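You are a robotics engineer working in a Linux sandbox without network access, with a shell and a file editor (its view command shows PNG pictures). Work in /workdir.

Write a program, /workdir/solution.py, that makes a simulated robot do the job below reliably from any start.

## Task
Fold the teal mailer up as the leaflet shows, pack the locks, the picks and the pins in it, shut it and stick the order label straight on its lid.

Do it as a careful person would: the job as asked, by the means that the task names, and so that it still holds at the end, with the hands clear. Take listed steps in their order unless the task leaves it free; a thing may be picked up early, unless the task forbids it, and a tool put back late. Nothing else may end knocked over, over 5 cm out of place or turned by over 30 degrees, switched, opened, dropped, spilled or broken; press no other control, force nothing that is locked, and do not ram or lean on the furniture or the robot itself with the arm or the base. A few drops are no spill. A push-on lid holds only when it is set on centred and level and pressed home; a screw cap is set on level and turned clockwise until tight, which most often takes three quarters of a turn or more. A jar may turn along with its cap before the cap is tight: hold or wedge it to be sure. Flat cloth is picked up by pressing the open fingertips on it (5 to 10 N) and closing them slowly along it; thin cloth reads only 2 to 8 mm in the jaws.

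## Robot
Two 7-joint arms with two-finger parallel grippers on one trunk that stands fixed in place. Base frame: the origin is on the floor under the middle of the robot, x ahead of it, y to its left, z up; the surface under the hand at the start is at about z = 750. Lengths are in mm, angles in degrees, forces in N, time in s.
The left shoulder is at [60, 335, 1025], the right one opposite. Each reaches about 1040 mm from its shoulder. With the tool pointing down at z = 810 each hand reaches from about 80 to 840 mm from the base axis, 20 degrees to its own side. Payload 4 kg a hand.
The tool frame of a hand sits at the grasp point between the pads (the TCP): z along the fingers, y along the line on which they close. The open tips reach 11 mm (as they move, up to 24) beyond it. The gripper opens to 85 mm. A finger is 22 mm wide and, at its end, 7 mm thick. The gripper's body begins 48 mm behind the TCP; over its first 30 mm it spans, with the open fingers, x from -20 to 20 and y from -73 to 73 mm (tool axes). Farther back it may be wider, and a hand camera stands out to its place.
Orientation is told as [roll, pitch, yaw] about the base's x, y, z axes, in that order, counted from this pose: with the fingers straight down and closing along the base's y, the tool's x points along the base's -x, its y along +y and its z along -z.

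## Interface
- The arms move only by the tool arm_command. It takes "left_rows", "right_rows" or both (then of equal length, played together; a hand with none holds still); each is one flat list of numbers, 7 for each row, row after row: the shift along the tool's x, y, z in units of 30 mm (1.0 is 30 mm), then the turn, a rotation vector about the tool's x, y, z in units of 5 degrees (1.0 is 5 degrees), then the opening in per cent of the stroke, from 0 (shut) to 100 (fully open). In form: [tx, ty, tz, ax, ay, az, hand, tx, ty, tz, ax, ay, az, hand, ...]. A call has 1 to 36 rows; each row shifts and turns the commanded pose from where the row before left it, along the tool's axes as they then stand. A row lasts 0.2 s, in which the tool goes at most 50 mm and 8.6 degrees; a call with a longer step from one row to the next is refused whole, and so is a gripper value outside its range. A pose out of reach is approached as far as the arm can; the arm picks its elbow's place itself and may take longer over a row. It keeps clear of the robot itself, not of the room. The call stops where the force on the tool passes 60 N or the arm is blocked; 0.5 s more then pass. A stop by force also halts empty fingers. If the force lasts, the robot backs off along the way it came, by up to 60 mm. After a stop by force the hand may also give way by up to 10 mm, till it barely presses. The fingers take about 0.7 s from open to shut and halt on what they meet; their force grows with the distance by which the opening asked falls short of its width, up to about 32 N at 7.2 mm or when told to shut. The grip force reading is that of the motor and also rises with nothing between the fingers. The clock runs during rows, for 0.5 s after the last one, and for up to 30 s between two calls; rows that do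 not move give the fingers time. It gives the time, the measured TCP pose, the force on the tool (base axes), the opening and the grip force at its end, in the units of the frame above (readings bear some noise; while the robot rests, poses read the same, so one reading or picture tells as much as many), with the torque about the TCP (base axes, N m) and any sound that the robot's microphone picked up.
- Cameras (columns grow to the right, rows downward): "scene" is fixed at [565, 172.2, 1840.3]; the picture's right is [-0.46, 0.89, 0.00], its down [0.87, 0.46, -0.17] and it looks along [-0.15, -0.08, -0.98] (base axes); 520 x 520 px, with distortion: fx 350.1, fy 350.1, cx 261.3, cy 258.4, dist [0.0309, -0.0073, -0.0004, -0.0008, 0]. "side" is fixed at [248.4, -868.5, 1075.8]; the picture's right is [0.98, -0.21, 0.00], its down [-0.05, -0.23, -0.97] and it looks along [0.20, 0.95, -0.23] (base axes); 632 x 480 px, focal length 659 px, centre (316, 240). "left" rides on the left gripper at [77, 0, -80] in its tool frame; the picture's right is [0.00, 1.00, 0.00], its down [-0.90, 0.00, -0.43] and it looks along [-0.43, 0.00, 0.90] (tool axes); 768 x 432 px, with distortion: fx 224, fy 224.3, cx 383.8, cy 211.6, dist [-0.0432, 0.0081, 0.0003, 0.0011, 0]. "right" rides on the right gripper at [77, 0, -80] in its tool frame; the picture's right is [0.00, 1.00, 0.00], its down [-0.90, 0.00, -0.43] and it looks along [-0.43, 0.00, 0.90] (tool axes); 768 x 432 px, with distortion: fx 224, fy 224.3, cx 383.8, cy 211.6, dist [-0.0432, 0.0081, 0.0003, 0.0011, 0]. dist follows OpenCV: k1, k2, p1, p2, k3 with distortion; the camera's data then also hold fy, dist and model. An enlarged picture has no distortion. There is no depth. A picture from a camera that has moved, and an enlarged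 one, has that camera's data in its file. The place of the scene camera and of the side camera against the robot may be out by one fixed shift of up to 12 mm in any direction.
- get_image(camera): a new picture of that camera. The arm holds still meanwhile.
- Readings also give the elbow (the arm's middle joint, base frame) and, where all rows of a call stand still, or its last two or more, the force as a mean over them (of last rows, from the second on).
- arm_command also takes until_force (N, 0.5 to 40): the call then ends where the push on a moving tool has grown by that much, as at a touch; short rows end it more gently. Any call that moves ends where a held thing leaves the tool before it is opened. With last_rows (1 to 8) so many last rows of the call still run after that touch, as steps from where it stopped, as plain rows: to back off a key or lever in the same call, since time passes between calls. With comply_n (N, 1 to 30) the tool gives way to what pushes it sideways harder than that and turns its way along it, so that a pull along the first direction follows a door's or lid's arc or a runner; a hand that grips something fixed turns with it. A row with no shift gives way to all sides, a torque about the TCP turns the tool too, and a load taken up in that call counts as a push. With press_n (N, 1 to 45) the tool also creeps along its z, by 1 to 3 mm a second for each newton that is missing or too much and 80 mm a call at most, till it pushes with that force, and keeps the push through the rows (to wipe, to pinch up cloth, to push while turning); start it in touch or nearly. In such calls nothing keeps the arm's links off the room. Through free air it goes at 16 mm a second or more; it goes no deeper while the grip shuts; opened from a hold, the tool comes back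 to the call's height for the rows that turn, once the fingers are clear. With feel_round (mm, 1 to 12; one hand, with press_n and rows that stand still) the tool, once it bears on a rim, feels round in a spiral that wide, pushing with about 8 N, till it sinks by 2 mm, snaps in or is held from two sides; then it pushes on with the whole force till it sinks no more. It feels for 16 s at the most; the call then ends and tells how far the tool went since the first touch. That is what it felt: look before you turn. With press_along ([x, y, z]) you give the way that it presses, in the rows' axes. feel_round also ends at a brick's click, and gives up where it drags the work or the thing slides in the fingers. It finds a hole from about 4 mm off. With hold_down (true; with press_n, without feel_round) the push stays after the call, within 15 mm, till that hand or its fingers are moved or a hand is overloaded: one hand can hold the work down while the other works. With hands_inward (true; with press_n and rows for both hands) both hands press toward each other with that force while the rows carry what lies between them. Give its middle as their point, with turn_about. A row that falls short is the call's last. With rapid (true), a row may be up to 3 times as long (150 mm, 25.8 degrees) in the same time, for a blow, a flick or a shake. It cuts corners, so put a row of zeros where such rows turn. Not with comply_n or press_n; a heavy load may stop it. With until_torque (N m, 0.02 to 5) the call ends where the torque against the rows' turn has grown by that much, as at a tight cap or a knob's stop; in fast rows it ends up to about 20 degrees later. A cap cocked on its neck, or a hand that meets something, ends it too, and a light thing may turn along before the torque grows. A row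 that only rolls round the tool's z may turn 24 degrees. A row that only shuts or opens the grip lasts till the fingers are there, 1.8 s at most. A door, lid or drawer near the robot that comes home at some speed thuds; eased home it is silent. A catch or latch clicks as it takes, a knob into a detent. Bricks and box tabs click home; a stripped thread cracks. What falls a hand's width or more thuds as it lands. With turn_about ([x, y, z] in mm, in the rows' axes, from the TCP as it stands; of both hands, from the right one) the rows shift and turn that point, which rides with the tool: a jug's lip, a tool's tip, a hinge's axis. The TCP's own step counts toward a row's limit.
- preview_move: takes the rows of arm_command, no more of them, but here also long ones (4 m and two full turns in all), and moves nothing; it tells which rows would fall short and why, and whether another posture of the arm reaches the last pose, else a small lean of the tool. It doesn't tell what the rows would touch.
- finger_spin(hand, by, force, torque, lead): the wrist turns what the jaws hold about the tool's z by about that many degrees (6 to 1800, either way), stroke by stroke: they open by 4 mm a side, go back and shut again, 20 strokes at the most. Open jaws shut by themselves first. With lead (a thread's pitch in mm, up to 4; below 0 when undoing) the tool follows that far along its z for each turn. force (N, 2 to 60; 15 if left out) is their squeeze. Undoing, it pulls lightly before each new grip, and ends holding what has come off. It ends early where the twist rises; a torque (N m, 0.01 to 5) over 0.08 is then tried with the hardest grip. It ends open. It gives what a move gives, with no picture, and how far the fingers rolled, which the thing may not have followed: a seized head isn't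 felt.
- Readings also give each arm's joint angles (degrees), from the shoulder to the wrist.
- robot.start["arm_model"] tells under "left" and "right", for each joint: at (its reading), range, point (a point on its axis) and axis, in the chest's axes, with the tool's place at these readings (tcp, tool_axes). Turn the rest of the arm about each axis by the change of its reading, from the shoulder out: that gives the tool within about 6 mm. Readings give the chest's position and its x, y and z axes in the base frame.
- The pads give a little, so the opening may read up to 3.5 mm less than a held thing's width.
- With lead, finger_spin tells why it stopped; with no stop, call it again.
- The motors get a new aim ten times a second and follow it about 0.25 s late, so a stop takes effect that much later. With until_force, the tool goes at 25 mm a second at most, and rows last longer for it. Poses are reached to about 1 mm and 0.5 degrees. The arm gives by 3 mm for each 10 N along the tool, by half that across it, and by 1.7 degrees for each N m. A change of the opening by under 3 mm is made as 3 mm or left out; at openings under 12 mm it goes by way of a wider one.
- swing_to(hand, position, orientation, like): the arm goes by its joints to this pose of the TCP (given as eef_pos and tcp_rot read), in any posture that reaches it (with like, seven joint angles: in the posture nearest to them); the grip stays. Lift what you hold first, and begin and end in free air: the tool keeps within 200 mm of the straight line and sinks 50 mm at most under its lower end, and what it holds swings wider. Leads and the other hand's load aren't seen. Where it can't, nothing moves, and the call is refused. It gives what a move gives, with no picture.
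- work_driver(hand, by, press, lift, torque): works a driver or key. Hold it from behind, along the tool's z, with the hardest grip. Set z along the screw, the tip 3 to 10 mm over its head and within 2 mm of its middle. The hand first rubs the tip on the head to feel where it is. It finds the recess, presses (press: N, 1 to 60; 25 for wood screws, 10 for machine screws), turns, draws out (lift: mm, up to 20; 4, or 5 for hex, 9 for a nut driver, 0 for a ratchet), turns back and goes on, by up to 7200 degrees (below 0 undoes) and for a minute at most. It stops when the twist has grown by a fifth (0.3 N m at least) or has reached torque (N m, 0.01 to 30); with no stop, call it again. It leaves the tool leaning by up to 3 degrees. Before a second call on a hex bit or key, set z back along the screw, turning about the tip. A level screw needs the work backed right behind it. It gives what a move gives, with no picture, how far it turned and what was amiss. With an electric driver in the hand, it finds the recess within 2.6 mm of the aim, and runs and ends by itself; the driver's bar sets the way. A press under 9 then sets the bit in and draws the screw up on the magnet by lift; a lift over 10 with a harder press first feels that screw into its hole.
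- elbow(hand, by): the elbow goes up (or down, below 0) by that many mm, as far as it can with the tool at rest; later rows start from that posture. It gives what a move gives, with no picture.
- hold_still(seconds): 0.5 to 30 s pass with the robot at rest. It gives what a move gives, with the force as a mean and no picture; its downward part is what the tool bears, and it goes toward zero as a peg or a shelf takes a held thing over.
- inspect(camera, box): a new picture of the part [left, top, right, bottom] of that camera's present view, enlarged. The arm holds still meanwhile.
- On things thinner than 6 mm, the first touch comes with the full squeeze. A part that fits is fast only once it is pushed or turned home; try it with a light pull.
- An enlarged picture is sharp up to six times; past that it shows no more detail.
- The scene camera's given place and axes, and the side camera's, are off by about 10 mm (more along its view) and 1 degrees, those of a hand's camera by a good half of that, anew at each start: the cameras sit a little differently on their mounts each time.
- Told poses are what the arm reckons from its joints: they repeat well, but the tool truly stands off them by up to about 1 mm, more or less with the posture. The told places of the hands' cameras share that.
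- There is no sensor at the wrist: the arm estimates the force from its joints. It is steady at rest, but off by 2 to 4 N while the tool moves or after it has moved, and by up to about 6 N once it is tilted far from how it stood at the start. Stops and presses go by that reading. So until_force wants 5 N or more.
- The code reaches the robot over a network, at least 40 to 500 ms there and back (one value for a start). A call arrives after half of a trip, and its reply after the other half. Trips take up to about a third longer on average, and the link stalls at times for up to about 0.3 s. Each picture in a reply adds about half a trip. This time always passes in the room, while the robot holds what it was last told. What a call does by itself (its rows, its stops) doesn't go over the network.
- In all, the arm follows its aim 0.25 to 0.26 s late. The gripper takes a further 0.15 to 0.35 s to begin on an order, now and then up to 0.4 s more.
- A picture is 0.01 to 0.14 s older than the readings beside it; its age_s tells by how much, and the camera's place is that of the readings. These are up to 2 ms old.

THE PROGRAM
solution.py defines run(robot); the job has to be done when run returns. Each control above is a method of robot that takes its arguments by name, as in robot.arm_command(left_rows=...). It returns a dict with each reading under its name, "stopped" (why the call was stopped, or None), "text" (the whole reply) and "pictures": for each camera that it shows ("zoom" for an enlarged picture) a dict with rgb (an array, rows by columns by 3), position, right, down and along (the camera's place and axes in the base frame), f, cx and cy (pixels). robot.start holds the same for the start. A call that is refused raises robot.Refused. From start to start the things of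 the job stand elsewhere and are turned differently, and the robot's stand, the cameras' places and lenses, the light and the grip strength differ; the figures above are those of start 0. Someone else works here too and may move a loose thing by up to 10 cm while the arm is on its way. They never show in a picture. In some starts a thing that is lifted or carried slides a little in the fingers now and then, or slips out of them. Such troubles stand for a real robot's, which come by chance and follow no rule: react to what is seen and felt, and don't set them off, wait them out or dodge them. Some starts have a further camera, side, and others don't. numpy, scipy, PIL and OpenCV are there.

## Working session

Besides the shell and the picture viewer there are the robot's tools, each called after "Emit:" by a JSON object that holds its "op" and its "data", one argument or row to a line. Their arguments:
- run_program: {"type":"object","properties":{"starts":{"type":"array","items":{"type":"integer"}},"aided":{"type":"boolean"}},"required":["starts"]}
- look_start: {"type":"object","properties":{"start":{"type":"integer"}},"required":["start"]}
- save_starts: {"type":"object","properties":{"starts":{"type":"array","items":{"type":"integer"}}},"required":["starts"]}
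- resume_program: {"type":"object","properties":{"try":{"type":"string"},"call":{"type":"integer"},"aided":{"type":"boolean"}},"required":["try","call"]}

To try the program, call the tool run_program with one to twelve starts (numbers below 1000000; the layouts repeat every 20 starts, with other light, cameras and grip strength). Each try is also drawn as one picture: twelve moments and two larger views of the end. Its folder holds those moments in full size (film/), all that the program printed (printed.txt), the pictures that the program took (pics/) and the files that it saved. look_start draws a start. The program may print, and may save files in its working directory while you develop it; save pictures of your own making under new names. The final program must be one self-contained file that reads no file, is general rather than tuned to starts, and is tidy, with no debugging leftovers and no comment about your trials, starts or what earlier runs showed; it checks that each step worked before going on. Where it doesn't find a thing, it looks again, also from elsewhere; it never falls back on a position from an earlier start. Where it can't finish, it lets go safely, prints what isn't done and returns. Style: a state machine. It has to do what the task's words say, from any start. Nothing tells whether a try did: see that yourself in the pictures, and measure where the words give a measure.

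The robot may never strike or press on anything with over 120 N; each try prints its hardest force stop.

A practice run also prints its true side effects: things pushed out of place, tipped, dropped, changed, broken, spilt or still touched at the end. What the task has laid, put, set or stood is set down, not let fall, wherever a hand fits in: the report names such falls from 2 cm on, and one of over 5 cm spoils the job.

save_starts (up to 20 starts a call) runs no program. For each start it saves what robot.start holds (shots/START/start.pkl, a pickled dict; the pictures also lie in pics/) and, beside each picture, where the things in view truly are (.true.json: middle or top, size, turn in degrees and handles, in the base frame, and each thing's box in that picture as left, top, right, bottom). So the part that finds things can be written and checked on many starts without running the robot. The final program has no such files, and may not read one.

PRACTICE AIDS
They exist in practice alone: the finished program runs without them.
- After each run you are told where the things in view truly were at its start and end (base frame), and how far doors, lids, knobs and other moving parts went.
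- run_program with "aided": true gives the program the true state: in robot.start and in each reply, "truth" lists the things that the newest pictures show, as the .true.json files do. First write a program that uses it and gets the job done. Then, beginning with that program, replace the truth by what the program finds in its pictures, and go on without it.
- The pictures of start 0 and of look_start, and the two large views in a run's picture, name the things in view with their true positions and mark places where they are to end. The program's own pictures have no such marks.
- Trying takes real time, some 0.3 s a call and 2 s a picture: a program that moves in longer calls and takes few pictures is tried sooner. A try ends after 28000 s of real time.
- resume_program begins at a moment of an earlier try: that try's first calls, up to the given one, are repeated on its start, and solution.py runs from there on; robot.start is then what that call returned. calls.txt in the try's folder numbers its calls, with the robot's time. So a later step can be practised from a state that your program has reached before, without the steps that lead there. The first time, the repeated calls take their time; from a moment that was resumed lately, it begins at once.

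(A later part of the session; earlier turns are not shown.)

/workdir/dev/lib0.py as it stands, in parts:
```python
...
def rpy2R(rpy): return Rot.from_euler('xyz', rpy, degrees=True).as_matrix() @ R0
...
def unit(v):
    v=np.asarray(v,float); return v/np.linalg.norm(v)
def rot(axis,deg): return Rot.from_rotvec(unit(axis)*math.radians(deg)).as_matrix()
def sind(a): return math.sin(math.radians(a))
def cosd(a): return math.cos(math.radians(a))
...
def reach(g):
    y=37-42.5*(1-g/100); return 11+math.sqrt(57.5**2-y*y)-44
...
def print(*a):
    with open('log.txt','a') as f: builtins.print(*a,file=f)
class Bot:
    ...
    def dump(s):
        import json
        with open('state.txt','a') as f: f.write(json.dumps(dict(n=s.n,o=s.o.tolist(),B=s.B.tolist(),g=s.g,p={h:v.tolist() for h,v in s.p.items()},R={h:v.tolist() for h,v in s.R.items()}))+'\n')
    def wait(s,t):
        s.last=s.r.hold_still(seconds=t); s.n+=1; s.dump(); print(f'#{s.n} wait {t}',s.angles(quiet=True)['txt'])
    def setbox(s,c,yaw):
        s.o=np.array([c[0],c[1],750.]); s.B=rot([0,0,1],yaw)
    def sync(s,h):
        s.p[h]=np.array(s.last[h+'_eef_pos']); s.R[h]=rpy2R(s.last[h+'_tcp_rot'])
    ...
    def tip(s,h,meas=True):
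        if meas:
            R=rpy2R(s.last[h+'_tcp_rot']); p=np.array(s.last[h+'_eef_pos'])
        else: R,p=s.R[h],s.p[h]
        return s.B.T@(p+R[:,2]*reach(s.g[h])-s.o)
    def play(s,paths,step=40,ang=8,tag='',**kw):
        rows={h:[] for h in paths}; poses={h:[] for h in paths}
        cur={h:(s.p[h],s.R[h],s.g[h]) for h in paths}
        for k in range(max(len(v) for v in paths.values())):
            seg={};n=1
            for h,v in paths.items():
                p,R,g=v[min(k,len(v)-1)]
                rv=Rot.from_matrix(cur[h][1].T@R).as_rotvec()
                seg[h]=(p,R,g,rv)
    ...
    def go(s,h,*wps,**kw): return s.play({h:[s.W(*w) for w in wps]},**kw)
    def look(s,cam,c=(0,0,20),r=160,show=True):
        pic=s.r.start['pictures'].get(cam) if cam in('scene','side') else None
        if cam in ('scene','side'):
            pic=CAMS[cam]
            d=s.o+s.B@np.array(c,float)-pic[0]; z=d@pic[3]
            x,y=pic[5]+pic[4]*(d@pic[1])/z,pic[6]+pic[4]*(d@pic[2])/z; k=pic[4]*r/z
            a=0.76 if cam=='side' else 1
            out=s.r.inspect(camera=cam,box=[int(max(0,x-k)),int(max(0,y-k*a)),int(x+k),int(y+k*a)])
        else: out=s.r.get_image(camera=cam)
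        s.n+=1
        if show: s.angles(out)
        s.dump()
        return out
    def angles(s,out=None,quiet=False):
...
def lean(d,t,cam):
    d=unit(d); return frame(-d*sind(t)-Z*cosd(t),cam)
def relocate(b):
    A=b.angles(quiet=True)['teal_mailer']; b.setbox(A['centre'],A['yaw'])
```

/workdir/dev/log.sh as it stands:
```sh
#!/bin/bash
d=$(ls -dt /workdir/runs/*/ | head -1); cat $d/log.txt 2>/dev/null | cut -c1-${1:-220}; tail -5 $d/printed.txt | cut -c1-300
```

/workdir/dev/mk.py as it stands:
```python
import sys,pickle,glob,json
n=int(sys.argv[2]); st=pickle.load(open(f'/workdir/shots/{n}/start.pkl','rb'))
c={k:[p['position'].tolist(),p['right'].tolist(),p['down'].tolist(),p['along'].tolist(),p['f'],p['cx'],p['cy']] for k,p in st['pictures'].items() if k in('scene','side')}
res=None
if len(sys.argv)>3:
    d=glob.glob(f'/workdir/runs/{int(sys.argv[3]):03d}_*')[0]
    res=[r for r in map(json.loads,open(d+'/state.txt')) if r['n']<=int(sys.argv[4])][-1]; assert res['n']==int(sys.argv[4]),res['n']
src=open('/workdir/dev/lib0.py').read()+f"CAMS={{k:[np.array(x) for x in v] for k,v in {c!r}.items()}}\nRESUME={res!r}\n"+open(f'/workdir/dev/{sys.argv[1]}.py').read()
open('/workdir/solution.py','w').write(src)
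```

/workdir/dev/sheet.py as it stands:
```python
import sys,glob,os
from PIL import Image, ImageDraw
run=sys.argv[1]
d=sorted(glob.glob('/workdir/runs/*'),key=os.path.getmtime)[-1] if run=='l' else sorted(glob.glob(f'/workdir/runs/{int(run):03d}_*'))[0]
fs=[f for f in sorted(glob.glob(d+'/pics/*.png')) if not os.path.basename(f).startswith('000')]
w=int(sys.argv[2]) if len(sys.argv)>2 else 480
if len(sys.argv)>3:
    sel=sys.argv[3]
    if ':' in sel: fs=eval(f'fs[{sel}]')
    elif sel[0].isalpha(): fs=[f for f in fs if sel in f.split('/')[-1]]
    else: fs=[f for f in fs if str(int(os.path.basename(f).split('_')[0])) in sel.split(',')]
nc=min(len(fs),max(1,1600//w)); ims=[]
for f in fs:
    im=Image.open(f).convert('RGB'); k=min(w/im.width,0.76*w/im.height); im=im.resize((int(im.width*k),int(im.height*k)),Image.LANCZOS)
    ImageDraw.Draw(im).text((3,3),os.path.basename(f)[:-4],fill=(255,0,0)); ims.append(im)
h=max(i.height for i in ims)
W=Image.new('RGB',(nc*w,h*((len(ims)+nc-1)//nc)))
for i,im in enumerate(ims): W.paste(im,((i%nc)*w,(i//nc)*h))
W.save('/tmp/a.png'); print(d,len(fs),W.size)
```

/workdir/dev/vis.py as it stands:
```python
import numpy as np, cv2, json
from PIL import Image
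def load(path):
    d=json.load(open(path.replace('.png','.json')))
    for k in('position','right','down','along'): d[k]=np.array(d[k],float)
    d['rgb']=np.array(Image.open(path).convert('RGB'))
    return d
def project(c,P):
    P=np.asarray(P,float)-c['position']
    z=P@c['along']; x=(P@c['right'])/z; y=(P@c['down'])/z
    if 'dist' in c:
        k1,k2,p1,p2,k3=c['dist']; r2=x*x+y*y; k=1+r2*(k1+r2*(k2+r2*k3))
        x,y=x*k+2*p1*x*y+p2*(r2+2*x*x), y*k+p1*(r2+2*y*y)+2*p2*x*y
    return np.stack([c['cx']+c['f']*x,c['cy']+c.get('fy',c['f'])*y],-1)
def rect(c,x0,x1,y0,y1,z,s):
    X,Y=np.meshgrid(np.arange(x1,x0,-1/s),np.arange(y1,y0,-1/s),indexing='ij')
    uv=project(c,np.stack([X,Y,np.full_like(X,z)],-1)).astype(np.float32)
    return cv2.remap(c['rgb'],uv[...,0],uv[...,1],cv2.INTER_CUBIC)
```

View /tmp/a.png

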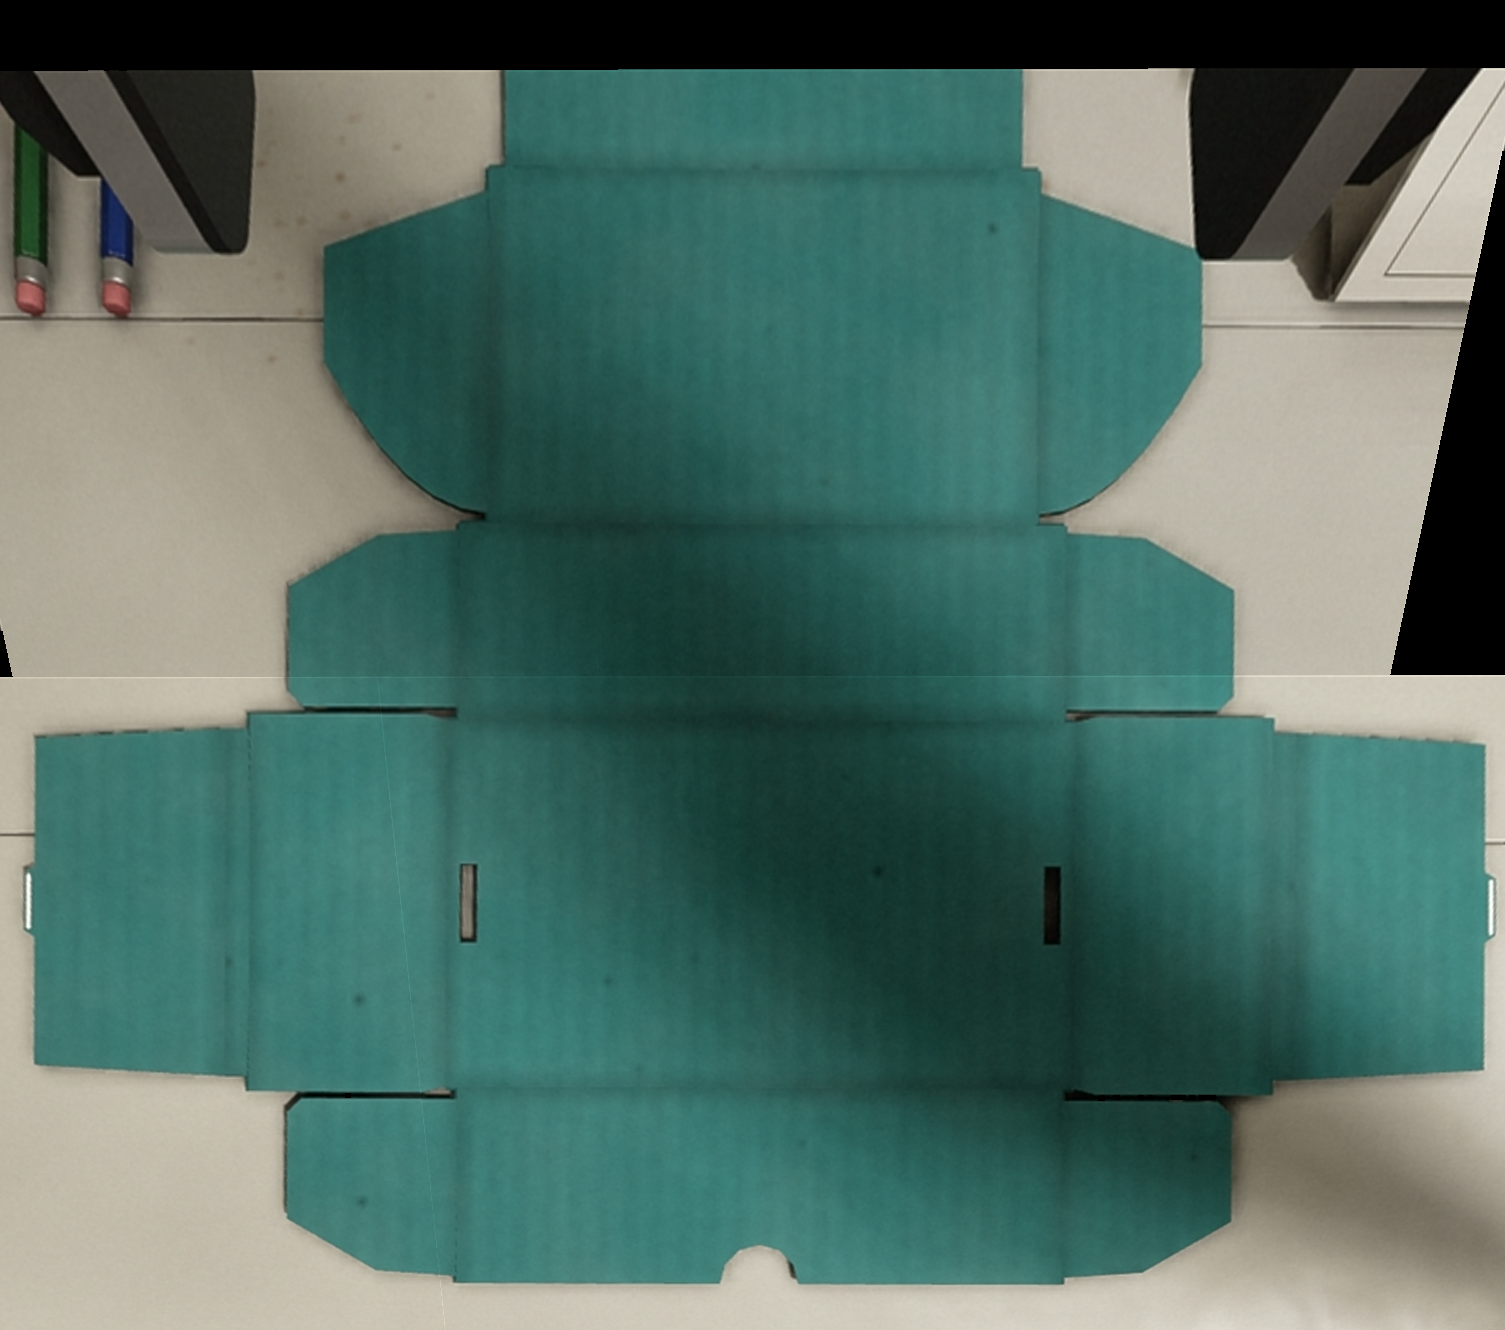

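```bash
cd /workdir; cat > /tmp/m2.py <<'E'
import json,numpy as np,pickle
L={}
for i in range(20):
    T={}
    for c in('scene','side','left','right'):
        for t in json.load(open(f'shots/{i}/pics/000_{c}.true.json'))['things']: T.setdefault(t['name'],t)
    m=T['teal mailer']; s=f"{i:2d} {m['centre'][0]:.0f},{m['centre'][1]:.0f} yaw {m['yaw']:.0f} "
    for k in T:
        if k.startswith('teal') : continue
        t=T[k]
        if 'centre' in t and k in('order label','goods board','picks','locks'):
            d=np.array(t['centre'][:2])-m['centre'][:2]; s+=f"| {k.split()[-1]} {d[0]:.0f},{d[1]:.0f} {t.get('yaw',0):.0f} "
    print(s); L[i]=T
pickle.dump(L,open('dev/layouts.pkl','wb'))
names={}
for T in L.values():
    l=np.array(T['order label']['centre'])
    for k,t in T.items():
        if not k.startswith('teal') and 'centre' in t: names.setdefault(k,[]).append(list(np.array(t['centre'])-l*[1,1,0])+t.get('size',[0,0,0]))
for k,v in names.items():
    v=np.array(v); print(k,len(v),v[:,:3].min(0),v[:,:3].max(0),v[0,3:])
st=pickle.load(open('shots/0/start.pkl','rb')); print(st['arm_model']['right'])
E
python3 /tmp/m2.py
```

```text
 0 387,94 yaw -90 | locks 83,362 -99 | picks -54,390 -97 | label 9,-347 -89 | board 14,376 -102 
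 1 371,-108 yaw -66 | locks -22,295 176 | picks -5,434 178 | label 19,-342 -90 | board -13,364 173 
 2 320,-35 yaw -117 | locks 31,391 -7 | picks 5,254 -5 | label 21,-377 -90 | board 18,322 -10 
 3 449,-4 yaw -95 | locks -76,286 92 | picks 64,284 94 | label -9,-346 -90 
 4 489,36 yaw -99 | locks 54,414 -12 | picks 18,279 -10 | label -11,-342 -90 | board 36,347 -15 
 5 511,155 yaw -107 | locks -26,332 86 | picks 113,316 88 | label -21,-413 -91 | board 43,324 83 
 6 439,-98 yaw -61 | locks 10,460 18 | picks 45,324 20 | label -25,-303 -90 
 7 357,-20 yaw -117 | locks -33,284 158 | picks 28,411 160 | label -4,-394 -90 | board -3,347 155 
 8 350,48 yaw -76 | locks 114,381 -106 | picks -19,426 -104 | label 33,-308 -90 
 9 397,93 yaw -92 | locks -30,411 7 | picks -21,271 9 | label -26,-346 -90 | board -25,341 4 
10 399,42 yaw -103 | locks 41,436 11 | picks 60,297 13 | label 47,-351 -89 | board 50,366 8 
11 550,-30 yaw -69 | locks 42,346 -131 | picks -58,443 -129 | label -42,-327 -91 | board -8,395 -134 
12 515,42 yaw -109 | locks 85,369 -55 | picks -33,294 -53 | label 26,-346 -90 | board 26,332 -58 
13 528,44 yaw -114 | locks 27,272 171 | picks 57,409 173 | label 12,-394 -90 
14 404,34 yaw -76 | locks 117,311 -95 | picks -22,331 -93 | label 35,-341 -91 | board 47,321 -98 
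15 507,7 yaw -74 | locks -2,479 42 | picks 86,371 44 | label 37,-317 -91 | board 42,425 39 
16 431,-147 yaw -55 | locks -41,321 108 | picks 94,359 110 | label 11,-302 -90 | board 26,340 105 
17 344,-61 yaw -79 | locks 4,297 176 | picks 21,436 178 | label -3,-349 -89 | board 13,366 173 
18 354,-87 yaw -83 | locks 132,307 -88 | picks -8,310 -86 | label 49,-372 -90 | board 62,309 -91 
19 444,104 yaw -87 | locks -47,260 178 | picks -35,400 180 | label -30,-355 -90 | board -41,330 175 
locks 20 [-67. 615. 767.] [ 84. 796. 767.] [58. 36. 16.]
picks 20 [-63. 617. 767.] [134. 805. 767.] [56. 38. 16.]
pins 20 [-32. 631. 767.] [ 64. 742. 767.] [60. 32. 16.]
order label 20 [  0.   0. 825.] [  0.   0. 825.] [90. 66.  0.]
goods board 16 [-32. 642. 754.] [ 64. 742. 754.] [130. 220.   9.]
parcel 5 [189. 871. 785.] [228. 884. 785.] [150. 110.  70.]
label cassette 9 [217. 669. 774.] [249. 684. 774.] [86. 72. 48.]
pencil 3 [248. 596. 753.] [249. 609. 753.] [  8.   7. 176.]
label feeder 3 [ 50.   0. 787.] [ 50.   0. 787.] [120. 118.  75.]
mailer leaflet 1 [238. -25. 893.] [238. -25. 893.] [420. 145. 287.]
postal scale tare key 1 [304. 812. 776.] [304. 812. 776.] [0. 0. 0.]
{'at': [49.69, 22.93, 1.65, 68.55, -0.61, 88.54, 131.87], 'range': [[-175.0, 175.0], [-126.0, 126.0], [-175.0, 175.0], [2.0, 145.0], [-175.0, 175.0], [-117.0, 117.0], [-175.0, 175.0]], 'point': [[60.0, -330.0, -128.4], [64.1, -333.5, 0.0], [122.0, -275.1, 193.8], [170.3, -208.3, 387.4], [304.5, -48.9, 382.0], [375.0, 30.1, 379.3], [374.9, 30.2, 211.8]], 'axis': [[0.0, 0.0, 1.0], [-0.7626, 0.6469, 0.0], [-0.2521, -0.2971, -0.921], [-0.7451, 0.6669, -0.0112], [-0.6669, -0.7447, 0.0257], [-0.745, 0.6671, -0.0005], [-0.0003, 0.0005, 1.0]], 'slides': [False, False, False, False, False, False, False], 'tcp': [375.0, 30.1, 69.8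], 'tool_axes': [[-1.0, -0.0005, -0.0003], [-0.0005, 1.0, -0.0005], [0.0003, -0.0005, -1.0]]}
```

```bash
cd /workdir; cat > /tmp/m3.py <<'E'
import sys; sys.path.insert(0,'dev')
from vis import *
import pickle
L=pickle.load(open('dev/layouts.pkl','rb'))
ims=[]
for i in range(20):
    c=load(f'shots/{i}/pics/000_scene.png'); x,y=L[i]['teal mailer']['centre'][:2]
    im=rect(c,x-220,x+380,y-480,y+520,750,0.39).copy()
    cv2.putText(im,str(i),(3,15),0,0.5,(255,0,0),2); ims.append(im[:234,:390])
W=np.vstack([np.hstack(ims[r*4:r*4+4]) for r in range(5)]); Image.fromarray(W).save('/tmp/a.png')
E
python3 /tmp/m3.py
```

```text
(no output)
```

View /tmp/a.png

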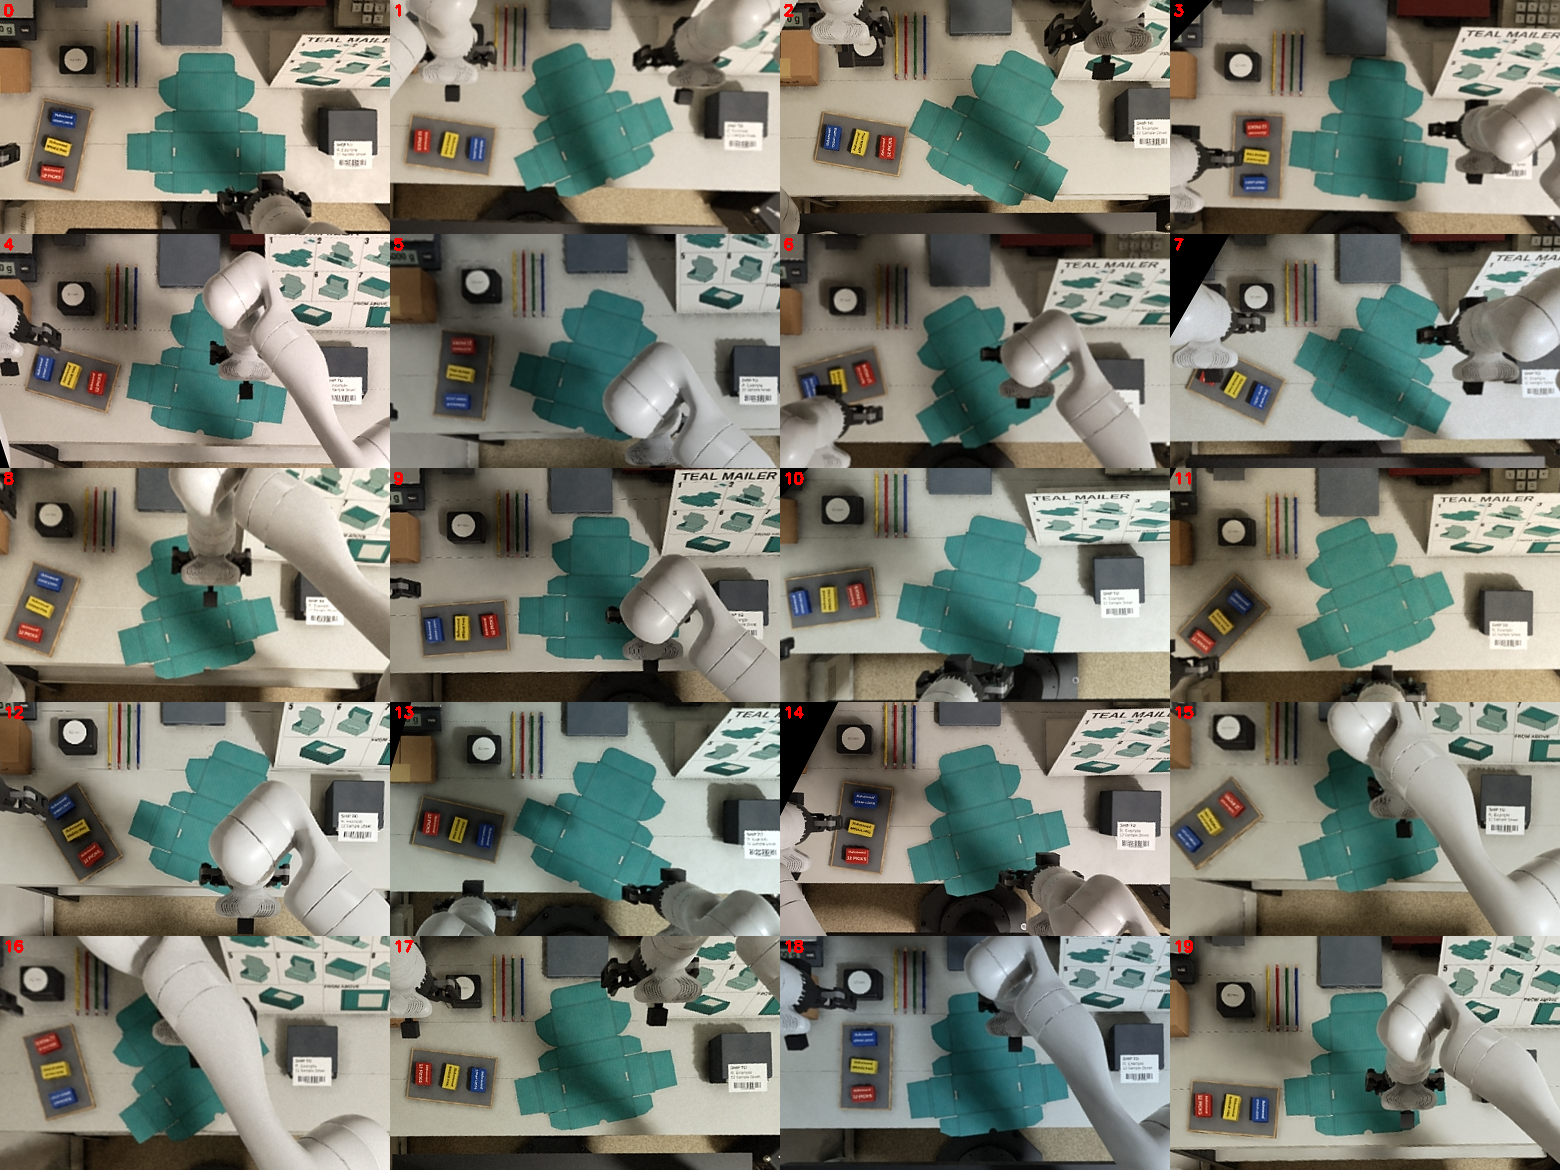

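```bash
cd /workdir; python3 - <<'E'
s=open('dev/lib0.py').read()
a=s.index('    def play('); b=s.index('    def look(')
new='''    def line(s,start,wps,step=40,ang=8):
        out=[]; p0,Ra,_=start
        for p,R,g in wps:
            rv=Rot.from_matrix(Ra.T@R).as_rotvec(); roll=np.linalg.norm(p-p0)<1e-6 and np.linalg.norm(rv[:2])<1e-6
            n=max(1,math.ceil(np.linalg.norm(p-p0)/step-1e-6),math.ceil(np.degrees(np.linalg.norm(rv))/(23 if roll and ang>=8 else ang)-1e-6))
            out+=[(p0+(p-p0)*i/n,Ra@Rot.from_rotvec(rv*i/n).as_matrix(),g) for i in range(1,n+1)]
            p0,Ra=p,R
        return out
    def cur(s,h): return (s.p[h],s.R[h],s.g[h])
    def twist(s,h,p,R):
        sh=np.array([60,335 if h=='left' else -335,1025.]); w=p-310*R[:,2]; d=np.linalg.norm(w-sh); e=(w-sh)/d; d=min(max(d,150),730)
        a=(421**2-314**2+d*d)/(2*d); el=sh+e*a+unit(Z-e*e[2])*math.sqrt(max(421**2-a*a,1))
        r=R.T@(el-w); return -math.degrees(math.atan2(r[1],r[0]))%360
    def swing(s,h,goal,start=None,spin_at=0):
        p0,Ra,g0=start or s.cur(h); p1,Rb,g=goal
        ax=np.cross(Ra[:,2],Rb[:,2]); an=math.degrees(math.atan2(np.linalg.norm(ax),Ra[:,2]@Rb[:,2])); ax=ax if an>1e-4 else Z
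        M=(rot(ax,an)@Ra).T@Rb; d=math.degrees(math.atan2(M[1,0],M[0,0]))
        n=max(1,math.ceil(np.linalg.norm(p1-p0)/45),math.ceil(an/6))
        mid=[(p0+(p1-p0)*i/n,rot(ax,an*i/n)@Ra) for i in range(n+1)]
        tw=np.degrees(np.unwrap(np.radians([s.twist(h,*m) for m in mid])))
        j7=s.last[h+'_joint angles'][6]; t0=180+j7 if h=='left' else 180-j7
        tw+=360*round((t0-tw[0])/360)
        end=(tw[-1]+d)%360; d=end-tw[-1]
        # share of the roll done before, during and after the travel
        lo=lambda t:np.clip(t,25,335)
        pre=0; dur=float(np.clip(d,-5*n,5*n)); rest=d-dur
        path=tw+dur*np.arange(n+1)/n
        cands=[rest*k for k in ((1,.75,.5,.25,0) if spin_at==0 else (0,.25,.5,.75,1))]
        pre=min(cands,key=lambda c:round(np.abs(path+c-lo(path+c)).max()/5))
        out=[]
        def roll(p,R,a):
            k=math.ceil(abs(a)/23-1e-9); return [(p,R@rot(Z,a*i/k),g) for i in range(1,k+1)]
        out+=roll(p0,Ra,pre)
        out+=[(mid[i][0],mid[i][1]@rot(Z,pre+dur*i/n),g) for i in range(1,n+1)]
        out+=roll(p1,out[-1][1],rest-pre)
        return out
    def fly(s,h,pre,goal,post=(),step=40,spin_at=0):
        out=s.line(s.cur(h),pre,step); st=out[-1] if out else s.cur(h)
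        out+=s.swing(h,goal,st,spin_at)
        return out+s.line(out[-1],post,step)
    def up(s,h,z,g=None):
        p,R,g0=s.cur(h); tipz=p[2]+R[2,2]*reach(g0)
        return (p+Z*max(0,750+z-tipz),R,g0 if g is None else g)
    def send(s,paths,tag='',**kw):
        N=max(len(v) for v in paths.values())
        paths={h:list(v)+[v[-1]]*(N-len(v)) for h,v in paths.items()}
        for i in range(0,N,36):
            rows={}
            for h,v in paths.items():
                p0,Ra=s.p[h],s.R[h]; rows[h]=[]
                for p,R,g in v[i:i+36]:
                    r=[*(Ra.T@(p-p0)/30),*(np.degrees(Rot.from_matrix(Ra.T@R).as_rotvec())/5)]
                    rows[h]+=[round(float(x),7) for x in r]+[float(g)]; p0,Ra=p,R
                s.p[h],s.R[h],s.g[h]=p0,Ra,g
            s.last=s.r.arm_command(**{h+'_rows':r for h,r in rows.items()},**kw); s.n+=1
            extra=[l for l in s.last['text'].split('\\n') if not l.startswith(('left','right','chest','time_s','stopped in'))]
            if extra: print('   TEXT',extra)
            if s.last['stopped'] or any('short' in l for l in extra):
                for h in rows: s.sync(h)
                break
        f=lambda v,d=1:' '.join(f'{x:.{d}f}' for x in v)
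        txt=f'#{s.n} {tag}'
        for h,v in paths.items():
            e=np.degrees(Rot.from_matrix(v[-1][1].T@rpy2R(s.last[h+'_tcp_rot'])).magnitude())
            aim=s.B.T@(v[-1][0]+v[-1][1][:,2]*reach(v[-1][2])-s.o); d=s.tip(h)-aim; F=s.B.T@np.array(s.last[h+'_wrist_force'])
            txt+=f" {h[0]}[{f(aim,0)}]"+(f" d({f(d,0)})" if np.abs(d).max()>1.2 else '')+(f' {e:.0f}deg' if e>1.2 else '')+(f" F({f(F,0)})" if np.abs(F).max()>2.5 else '')
            if s.g[h]<90 and s.last[h+'_opening']>s.g[h]*.85+1: txt+=f" op{s.last[h+'_opening']:.1f}"
        if s.last['stopped']: txt+=' STOP '+s.last['stopped'][:100]
        print(txt,'|',s.angles(quiet=True)['txt']); s.dump()
        return s.last
    def play(s,paths,step=40,ang=8,tag='',**kw):
        out={h:[] for h in paths}; cur={h:s.cur(h) for h in paths}
        for k in range(max(len(v) for v in paths.values())):
            goal={h:v[min(k,len(v)-1)] for h,v in paths.items()}
            n=max(len(s.line(cur[h],[goal[h]],step,min(ang,7.99))) for h in paths)
            for h in paths:
                p0,Ra,_=cur[h]; p,R,g=goal[h]; rv=Rot.from_matrix(Ra.T@R).as_rotvec()
                out[h]+=[(p0+(p-p0)*i/n,Ra@Rot.from_rotvec(rv*i/n).as_matrix(),g) for i in range(1,n+1)]
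            cur=goal
        return s.send(out,tag,**kw)
    def go(s,h,*wps,**kw): return s.play({h:[s.W(*w) for w in wps]},**kw)
    def all(s):
        s.look('scene',(0,20,30),190)
'''
s=s[:a]+new+s[b:]
s+='''
def tilt(du,dv,cam):
    # hand leans by du degrees toward +u and dv degrees toward +v
    t=math.hypot(du,dv)
    return lean([du,dv,0] if t>1e-9 else [1,0,0],t,cam)
def press_z(R,force):
    c=abs(R[2,2]); return 2.7+11*abs(R[2,0])+7*abs(R[2,1])-force*(0.3*c*c+0.6*(1-c*c))
def HAND(s): return 'right' if s>0 else 'left'
def pw(t,keys):
    keys=np.array(keys,float); return np.array([np.interp(t,keys[:,0],keys[:,k]) for k in range(1,keys.shape[1])])
'''
open('dev/lib0.py','w').write(s)
E
cat > dev/st.py <<'E'
def front(b):
    RL=tilt(-40,0,[-1,0,0]); RR=tilt(0,1,[0,-1,0])
    b.send({'left':b.fly('left',[],b.W([-150,0,200],RL,0)),'right':b.fly('right',[],b.W([60,-120,200],RR,0))})
    b.send({'left':b.line(b.cur('left'),[b.W([30,-5,20],RL,0)])+b.line(b.W([30,-5,20],RL,0),[b.W([30,-5,-6],RL,0)],6),
            'right':b.line(b.cur('right'),[b.W([22,-122,25],RR,0)])+b.line(b.W([22,-122,25],RR,0),[b.W([22,-122,-0.5],RR,0)],6)})
    pre=10
    b.play({'left':[b.W([30,-11,-6],RL,0)],'right':[b.W([22,-62.5-(55-pre)*cosd(a),(55-pre*.4)*sind(a)-0.5],RR,0) for a in range(0,46,3)]},step=3,tag='lift')
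    b.play({'left':[b.W(p,RL,0) for p in([30,-5,-3],[30,-5,20],[0,32,20],[0,32,10],[0,32,-3])],'right':[b.W(p,RR,0) for p in([22,-125,38],[22,-125,5])]},step=10)
    def at(a):
        if a<=90: return ([22,-51.5-11-1.4-55*cosd(a),max(5,55*sind(a)-15)],RR,0)
        return ([22,-51.5-11-1.4*sind(a)-42*cosd(a),1.4-1.4*cosd(a)+42*sind(a)],RR,0)
    b.go('right',*[at(a) for a in range(15,136,8)],step=10,tag='over')
    b.wait(4)
    b.go('right',*[at(a) for a in range(125,54,-10)],([22,-110,90],RR,0),step=14)
    b.go('left',([0,32,20],RL,0),([-100,32,150],RL,0))
def back(b):
    H=tilt(12,-15,[0,-1,0]); hp=[-45,-12]
    n=unit([-0.33,0.944,0]); RL=lean(n,-1,n); e=np.array([-97,194.5,0])
    b.send({'left':b.fly('left',[],b.W(e+n*17+Z*120,RL,0),[b.W(e+n*17+Z*20,RL,0)]),'right':b.fly('right',[],b.W([*hp,100],H,0),[b.W([*hp,20],H,0)])})
    b.play({'left':[b.W(e+n*17-Z*.5,RL,0)],'right':[b.W([*hp,press_z(H,35)],H,0)]},step=6)
    b.all()
    pre=9
    P=[b.W(e+n*(11-pre-0.004*z*z)+Z*(z-.5),RL,0) for z in (0,3,6,9,12,16,20,25,30)]
    b.play({'left':P,'right':[b.W([hp[0]-1,hp[1]+4,press_z(H,35)],H,0)]},step=4,tag='lift')
    b.look('side',(0,100,50),170)
    #      t1  t2  s(lid) u   lean twist
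    keys=[(12, 15, 75,-96, 0,19),(25,20,70,-92,15,12),(40,25,65,-85,35,5),(55,28,40,-76,50,0),(75,15,0,-74,55,0)]
    def chain(t1):
        t2,sl,u,ln,tw=pw(t1,keys); a=t1+t2
        v=51.5+55.5*cosd(t1)+sl*cosd(a); z=55.5*sind(t1)+sl*sind(a)
        return ([u,v+12.4+10/math.tan(math.radians(a))*(1 if a<90 else 0),z-(10 if sl>1 else 12)],tilt(-ln,0,[-sind(tw),cosd(tw),0]),0)
    def wall(a): return ([-74,51.5+11+1.4*sind(a)+42*cosd(a),1.4-1.4*cosd(a)+42*sind(a)],tilt(-55,0,[0,1,0]),0)
    for seg in ((16,20,25),(30,35,40),(45,50,55),(60,65,70,75)):
        b.go('left',*[chain(t) for t in seg],step=10,tag=f't1={seg[-1]}')
    b.look('side',(0,60,80),170)
    b.go('left',*[wall(a) for a in (90,100,110)],step=8,tag='110')
    b.go('left',*[wall(a) for a in (118,126,134)],step=8,tag='134')
    b.look('side',(0,30,80),170); b.all()
    b.wait(4)
    b.go('left',*[wall(a) for a in (120,105,90,70)],([-180,100,60],tilt(-55,0,[0,1,0]),0),step=12)
    b.look('side',(0,30,80),170)
E
cat dev/st.py > dev/e5.py; cat >> dev/e5.py <<'E'
def run(robot):
    b=Bot(robot); b.setbox([387,94],-90)
    front(b); b.all(); relocate(b); back(b)
E
python3 dev/mk.py e5 0; python3 - <<'E'
import re,pickle,numpy as np
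src=open('/workdir/solution.py').read(); g={}; exec(src,g)
st=pickle.load(open('/workdir/shots/0/start.pkl','rb'))
class R: start=st
b=g['Bot'](R)
for h in('left','right'): print(h,b.twist(h,b.p[h],b.R[h]),st[h+'_joint angles'][6], b.twist(h,b.p[h],b.R[h]@g['rot']([0,0,1],10)))
E
```

```text
left 24.553174379543464 -143.0 34.553174379543464
right 49.206589794685335 131.9 59.20658979468533
```

Emit:
{"op": "run_program", "data": {
  "starts": [0],
  "aided": true
}}

```text
start 0: the program ran to its end; ended at 63 s after 26 calls; force stops 0; side effects: order box is still touched; picture: runs/015_start0/film.png
truly, at the start (base frame, mm): teal mailer middle [387.0, 94.0, 751.0], turned -90.0 degrees; locks middle [470.0, 456.0, 767.0], turned -99.0 degrees; teal mailer inside top [391.0, 94.0, 753.0], turned -90.0 degrees; picks middle [333.0, 484.0, 767.0], turned -97.0 degrees; pins middle [401.0, 470.0, 767.0], turned -106.0 degrees; order label middle [396.0, -253.0, 825.0], turned -89.0 degrees; goods board middle [401.0, 470.0, 754.0], turned -102.0 degrees; teal mailer right outer wall middle [387.0, -22.0, 751.0], turned to -0.0 degrees (shut 90.0, open 0.0); parcel middle [592.0, 620.0, 785.0], turned -90.0 degrees; teal mailer right front ear middle [310.0, -13.0, 751.0], turned to -0.0 degrees (shut 90.0, open 0.0); teal mailer right wall top middle [387.0, -53.0, 751.0], turned to -0.0 degrees (shut 90.0, open 0.0); teal mailer front wall middle [308.0, 94.0, 751.0], turned to 0.0 degrees (shut 90.0, open 0.0); teal mailer right back ear middle [465.0, -13.0, 751.0], turned to 0.0 degrees (shut 90.0, open 0.0); teal mailer back wall middle [466.0, 94.0, 751.0], turned to -0.0 degrees (shut 90.0, open 0.0); teal mailer right inner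 wall middle [387.0, -83.0, 751.0], turned to -0.0 degrees (shut 90.0, open 0.0); label cassette middle [620.0, 420.0, 774.0], turned -90.0 degrees
truly, at the end (base frame, mm): teal mailer middle [388.0, 96.0, 751.0], turned -90.0 degrees; locks middle [470.0, 456.0, 767.0], turned -99.0 degrees; teal mailer inside top [392.0, 96.0, 753.0], turned -90.0 degrees; picks middle [333.0, 484.0, 767.0], turned -97.0 degrees; pins middle [401.0, 470.0, 767.0], turned -106.0 degrees; order label middle [396.0, -253.0, 825.0], turned -89.0 degrees; teal mailer front wall middle [330.0, 96.0, 778.0], turned to 75.4 degrees (shut 90.0, open 0.0); teal mailer left front ear middle [331.0, 203.0, 777.0], turned to 0.0 degrees (shut 90.0, open 0.0); teal mailer left outer wall middle [389.0, 212.0, 752.0], turned to 0.0 degrees (shut 90.0, open 0.0); teal mailer back wall middle [467.0, 95.0, 752.0], turned to 0.3 degrees (shut 90.0, open 0.0); teal mailer left wall top middle [389.0, 242.0, 752.0], turned to -0.0 degrees (shut 90.0, open 0.0); teal mailer left back ear middle [466.0, 202.0, 752.0], turned to -0.0 degrees (shut 90.0, open 0.0); teal mailer left inner wall middle [389.0, 272.0, 752.0], turned to -0.0 degrees (shut 90.0, open 0.0); teal mailer left lid wing middle [546.0, 192.0, 752.0], turned to 0.7 degrees (shut 90.0, open 0.0); teal mailer right front ear middle [329.0, -11.0, 777.0], turned to 0.0 degrees (shut 90.0, open 0.0); teal mailer right outer wall middle [387.0, -20.0, 752.0], turned to 0.0 degrees (shut 90.0, open 0.0)
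truly, parts that move: teal mailer right outer wall turns from 90 (shut) to 0 (open) degrees: -0 at the start, -0 to -0 on the way, 0 at the end; teal mailer right front ear turns from 90 (shut) to 0 (open) degrees: -0 at the start, -0 to -0 on the way, 0 at the end; teal mailer right wall top turns from 90 (shut) to 0 (open) degrees: -0 at the start, -0 to -0 on the way, -0 at the end; teal mailer front wall turns from 90 (shut) to 0 (open) degrees: 0 at the start, 0 to 131.2 on the way, 75.4 at the end; teal mailer right back ear turns from 90 (shut) to 0 (open) degrees: 0 at the start, 0 to 0 on the way, 0 at the end; teal mailer back wall turns from 90 (shut) to 0 (open) degrees: -0 at the start, -0 to 7.7 on the way, 0.3 at the end; teal mailer right inner wall turns from 90 (shut) to 0 (open) degrees: -0 at the start, -0 to -0 on the way, -0 at the end; teal mailer left inner wall turns from 90 (shut) to 0 (open) degrees: -0 at the start, -0 to -0 on the way, -0 at the end
```

```bash
cd /workdir; dev/log.sh; python3 dev/sheet.py l 520
```

```text
#1  l[-150 -0 200] F(1 1 3) r[60 -120 200] | box(0,0,1) -0deg
#2  l[30 -5 -6] d(1 -1 15) F(-7 0 41) r[22 -122 -0] | 
#3 lift l[30 -11 -6] d(1 5 15) 1deg F(-4 7 40) r[22 -94 36] d(1 -9 2) F(4 -15 6) | front=42
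#4  l[0 32 -3] d(1 0 12) F(-3 -2 32) r[22 -125 5] | front=17
#5 over r[22 -34 32] d(-0 -2 2) F(0 -4 3) | front=131
#6 wait 4 
#7  r[22 -110 90] | front=76
#8  l[-100 32 150] | box(0,0,2) -0deg
#10  l[-103 211 20] r[-45 -12 20] | 
#11  l[-103 211 -0] r[-45 -12 -5] d(0 1 10) F(5 -5 16) | box(0,0,1) -0deg
#13 lift l[-96 193 30] d(-4 7 4) F(-4 9 1) r[-46 -8 -5] d(1 -3 9) F(7 -9 18) | Llid_wing=6 back=8 box(-1,1,1) -0deg lid=9
#15 t1=25 l[-92 174 63] | Llid_wing=1 back=0 front=75 lid=0
#16 t1=40 l[-85 139 85] d(1 -0 1) F(1 -0 3) | 
#17 t1=55 l[-76 102 75] d(1 -0 2) F(2 2 3) | 
#18 t1=75 l[-74 78 42] F(2 0 4) | 
#20 110 l[-74 49 41] F(1 1 3) | 
#21 134 l[-74 34 33] F(3 3 2) | 
#24 wait 4 box(-2,1,1) -0deg
#25  l[-180 100 60] F(2 0 3) | 
/workdir/runs/015_start0 7 (1560, 1185)
```

View /tmp/a.png

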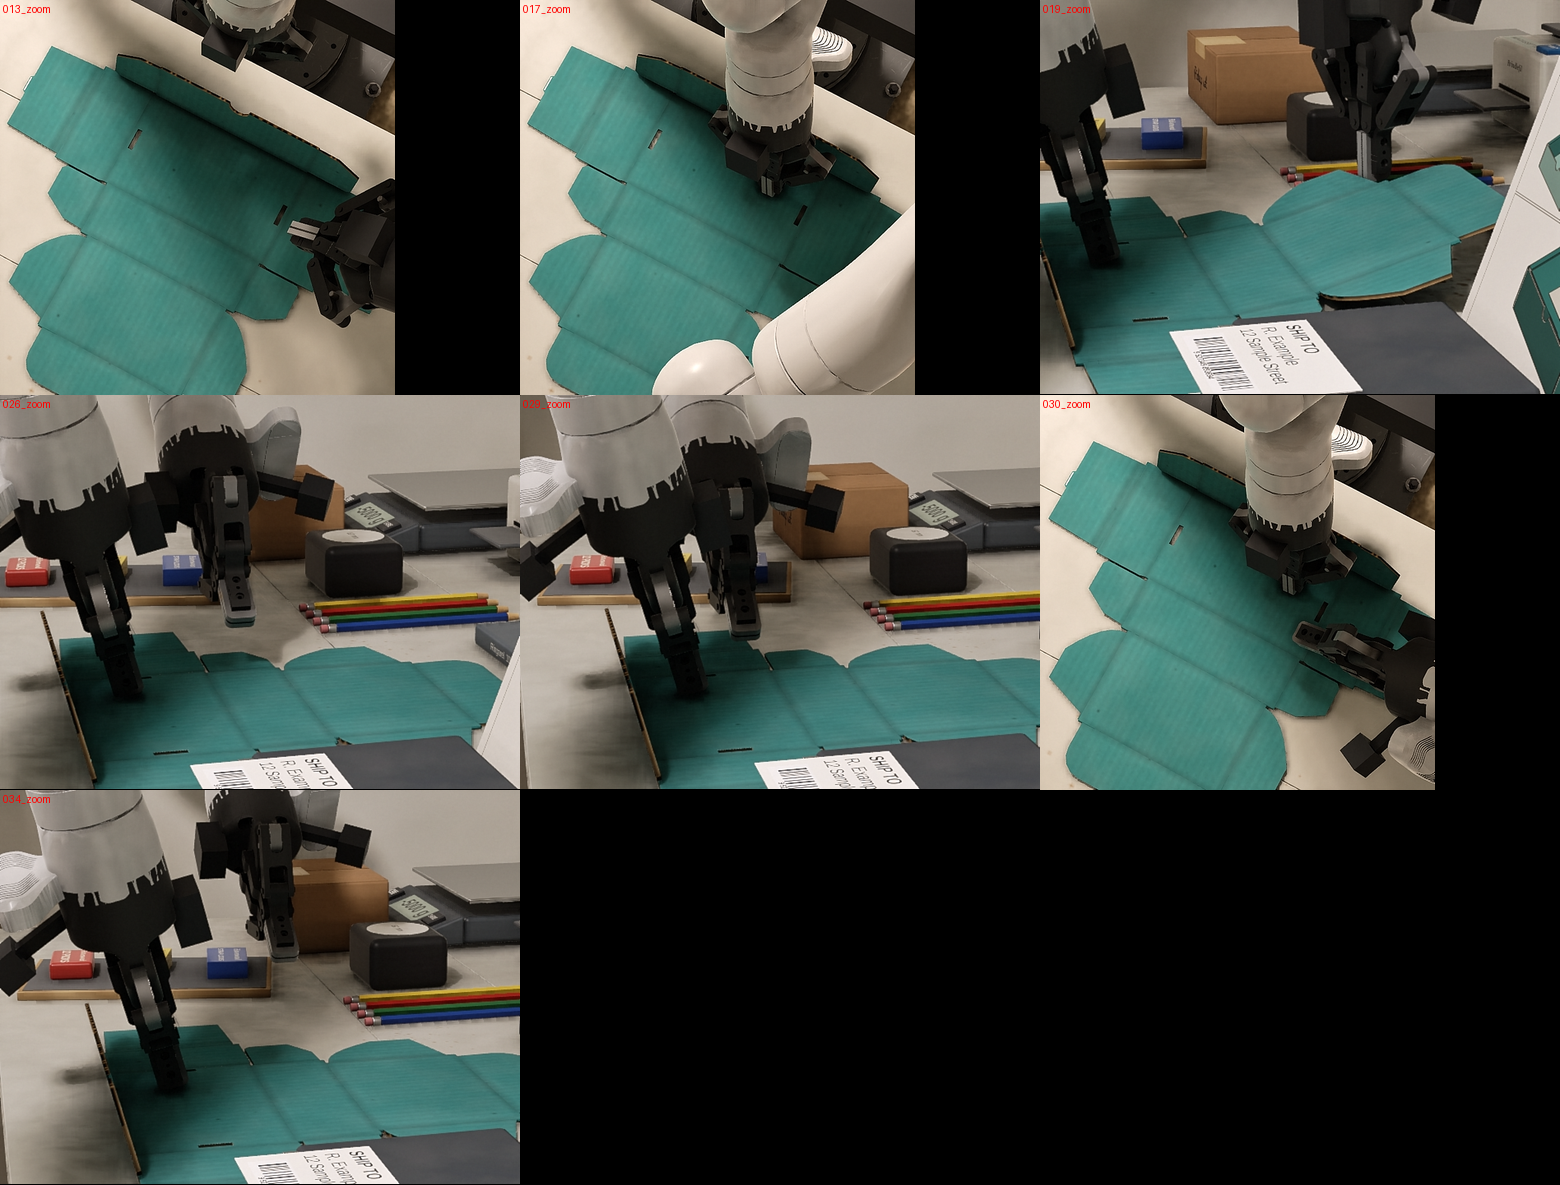

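```bash
cd /workdir; for r in 003 004 005 006 007 008 009 010 011; do echo == $r; cat runs/${r}_*/log.txt runs/${r}_*/printed.txt 2>/dev/null | grep -E 'F\(.* [1-9][0-9]\.?[0-9]?\)' | head -3 | cut -c1-200; done; sed -n 1,40p runs/015_start0/calls.txt | cut -c1-150 | head -14
```

```text
== 003
== 004
== 005
== 006
== 007
== 008
== 009
== 010
== 011
#3  l[30 -5 0] d(0.3 0.3 9.5) F(-2.6 -2.3 24.1) | 
1 2.9 s arm_command
2 6.2 s arm_command
3 11.1 s arm_command
4 15.1 s arm_command
5 19.2 s arm_command
6 24.0 s hold_still
7 27.7 s arm_command
8 29.7 s arm_command
9 30.0 s inspect
10 33.5 s arm_command
11 35.3 s arm_command
12 35.7 s inspect
13 39.9 s arm_command
14 40.3 s inspect
```

```bash
cd /workdir; cat > dev/e6.py <<'E'
def run(robot):
    b=Bot(robot)
    b.send({'left':b.fly('left',[],b.W([-300,0,250],tilt(0,0,[-1,0,0]),0))})
    for (u,v),H in (((-45,-5),tilt(0,0,[0,-1,0])),((-45,-5),tilt(12,-15,[0,-1,0])),((-45,180),tilt(0,0,[0,-1,0])),((180,0),tilt(0,0,[0,-1,0]))):
        b.send({'right':b.fly('right',[b.up('right',90)],b.W([u,v,90],H,0),[b.W([u,v,12],H,0)])})
        for z in (0,-4,-8):
            b.go('right',([u,v,z],H,0),step=6); print('    ',b.tip('right'),b.B.T@b.last['right_wrist_force'],b.last['right_wrist_torque'])
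    b.go('right',([u,v,5],H,0))
    b.send({'right':[b.cur('right')]*6},press_n=30,hold_down=True); print(b.last['text'][:400])
    b.wait(1); print('    ',b.tip('right'),b.B.T@b.last['right_wrist_force'])
    b.go('right',([u,v,25],H,0))
E
python3 dev/mk.py e6 0 15 9
```

```text
(no output)
```

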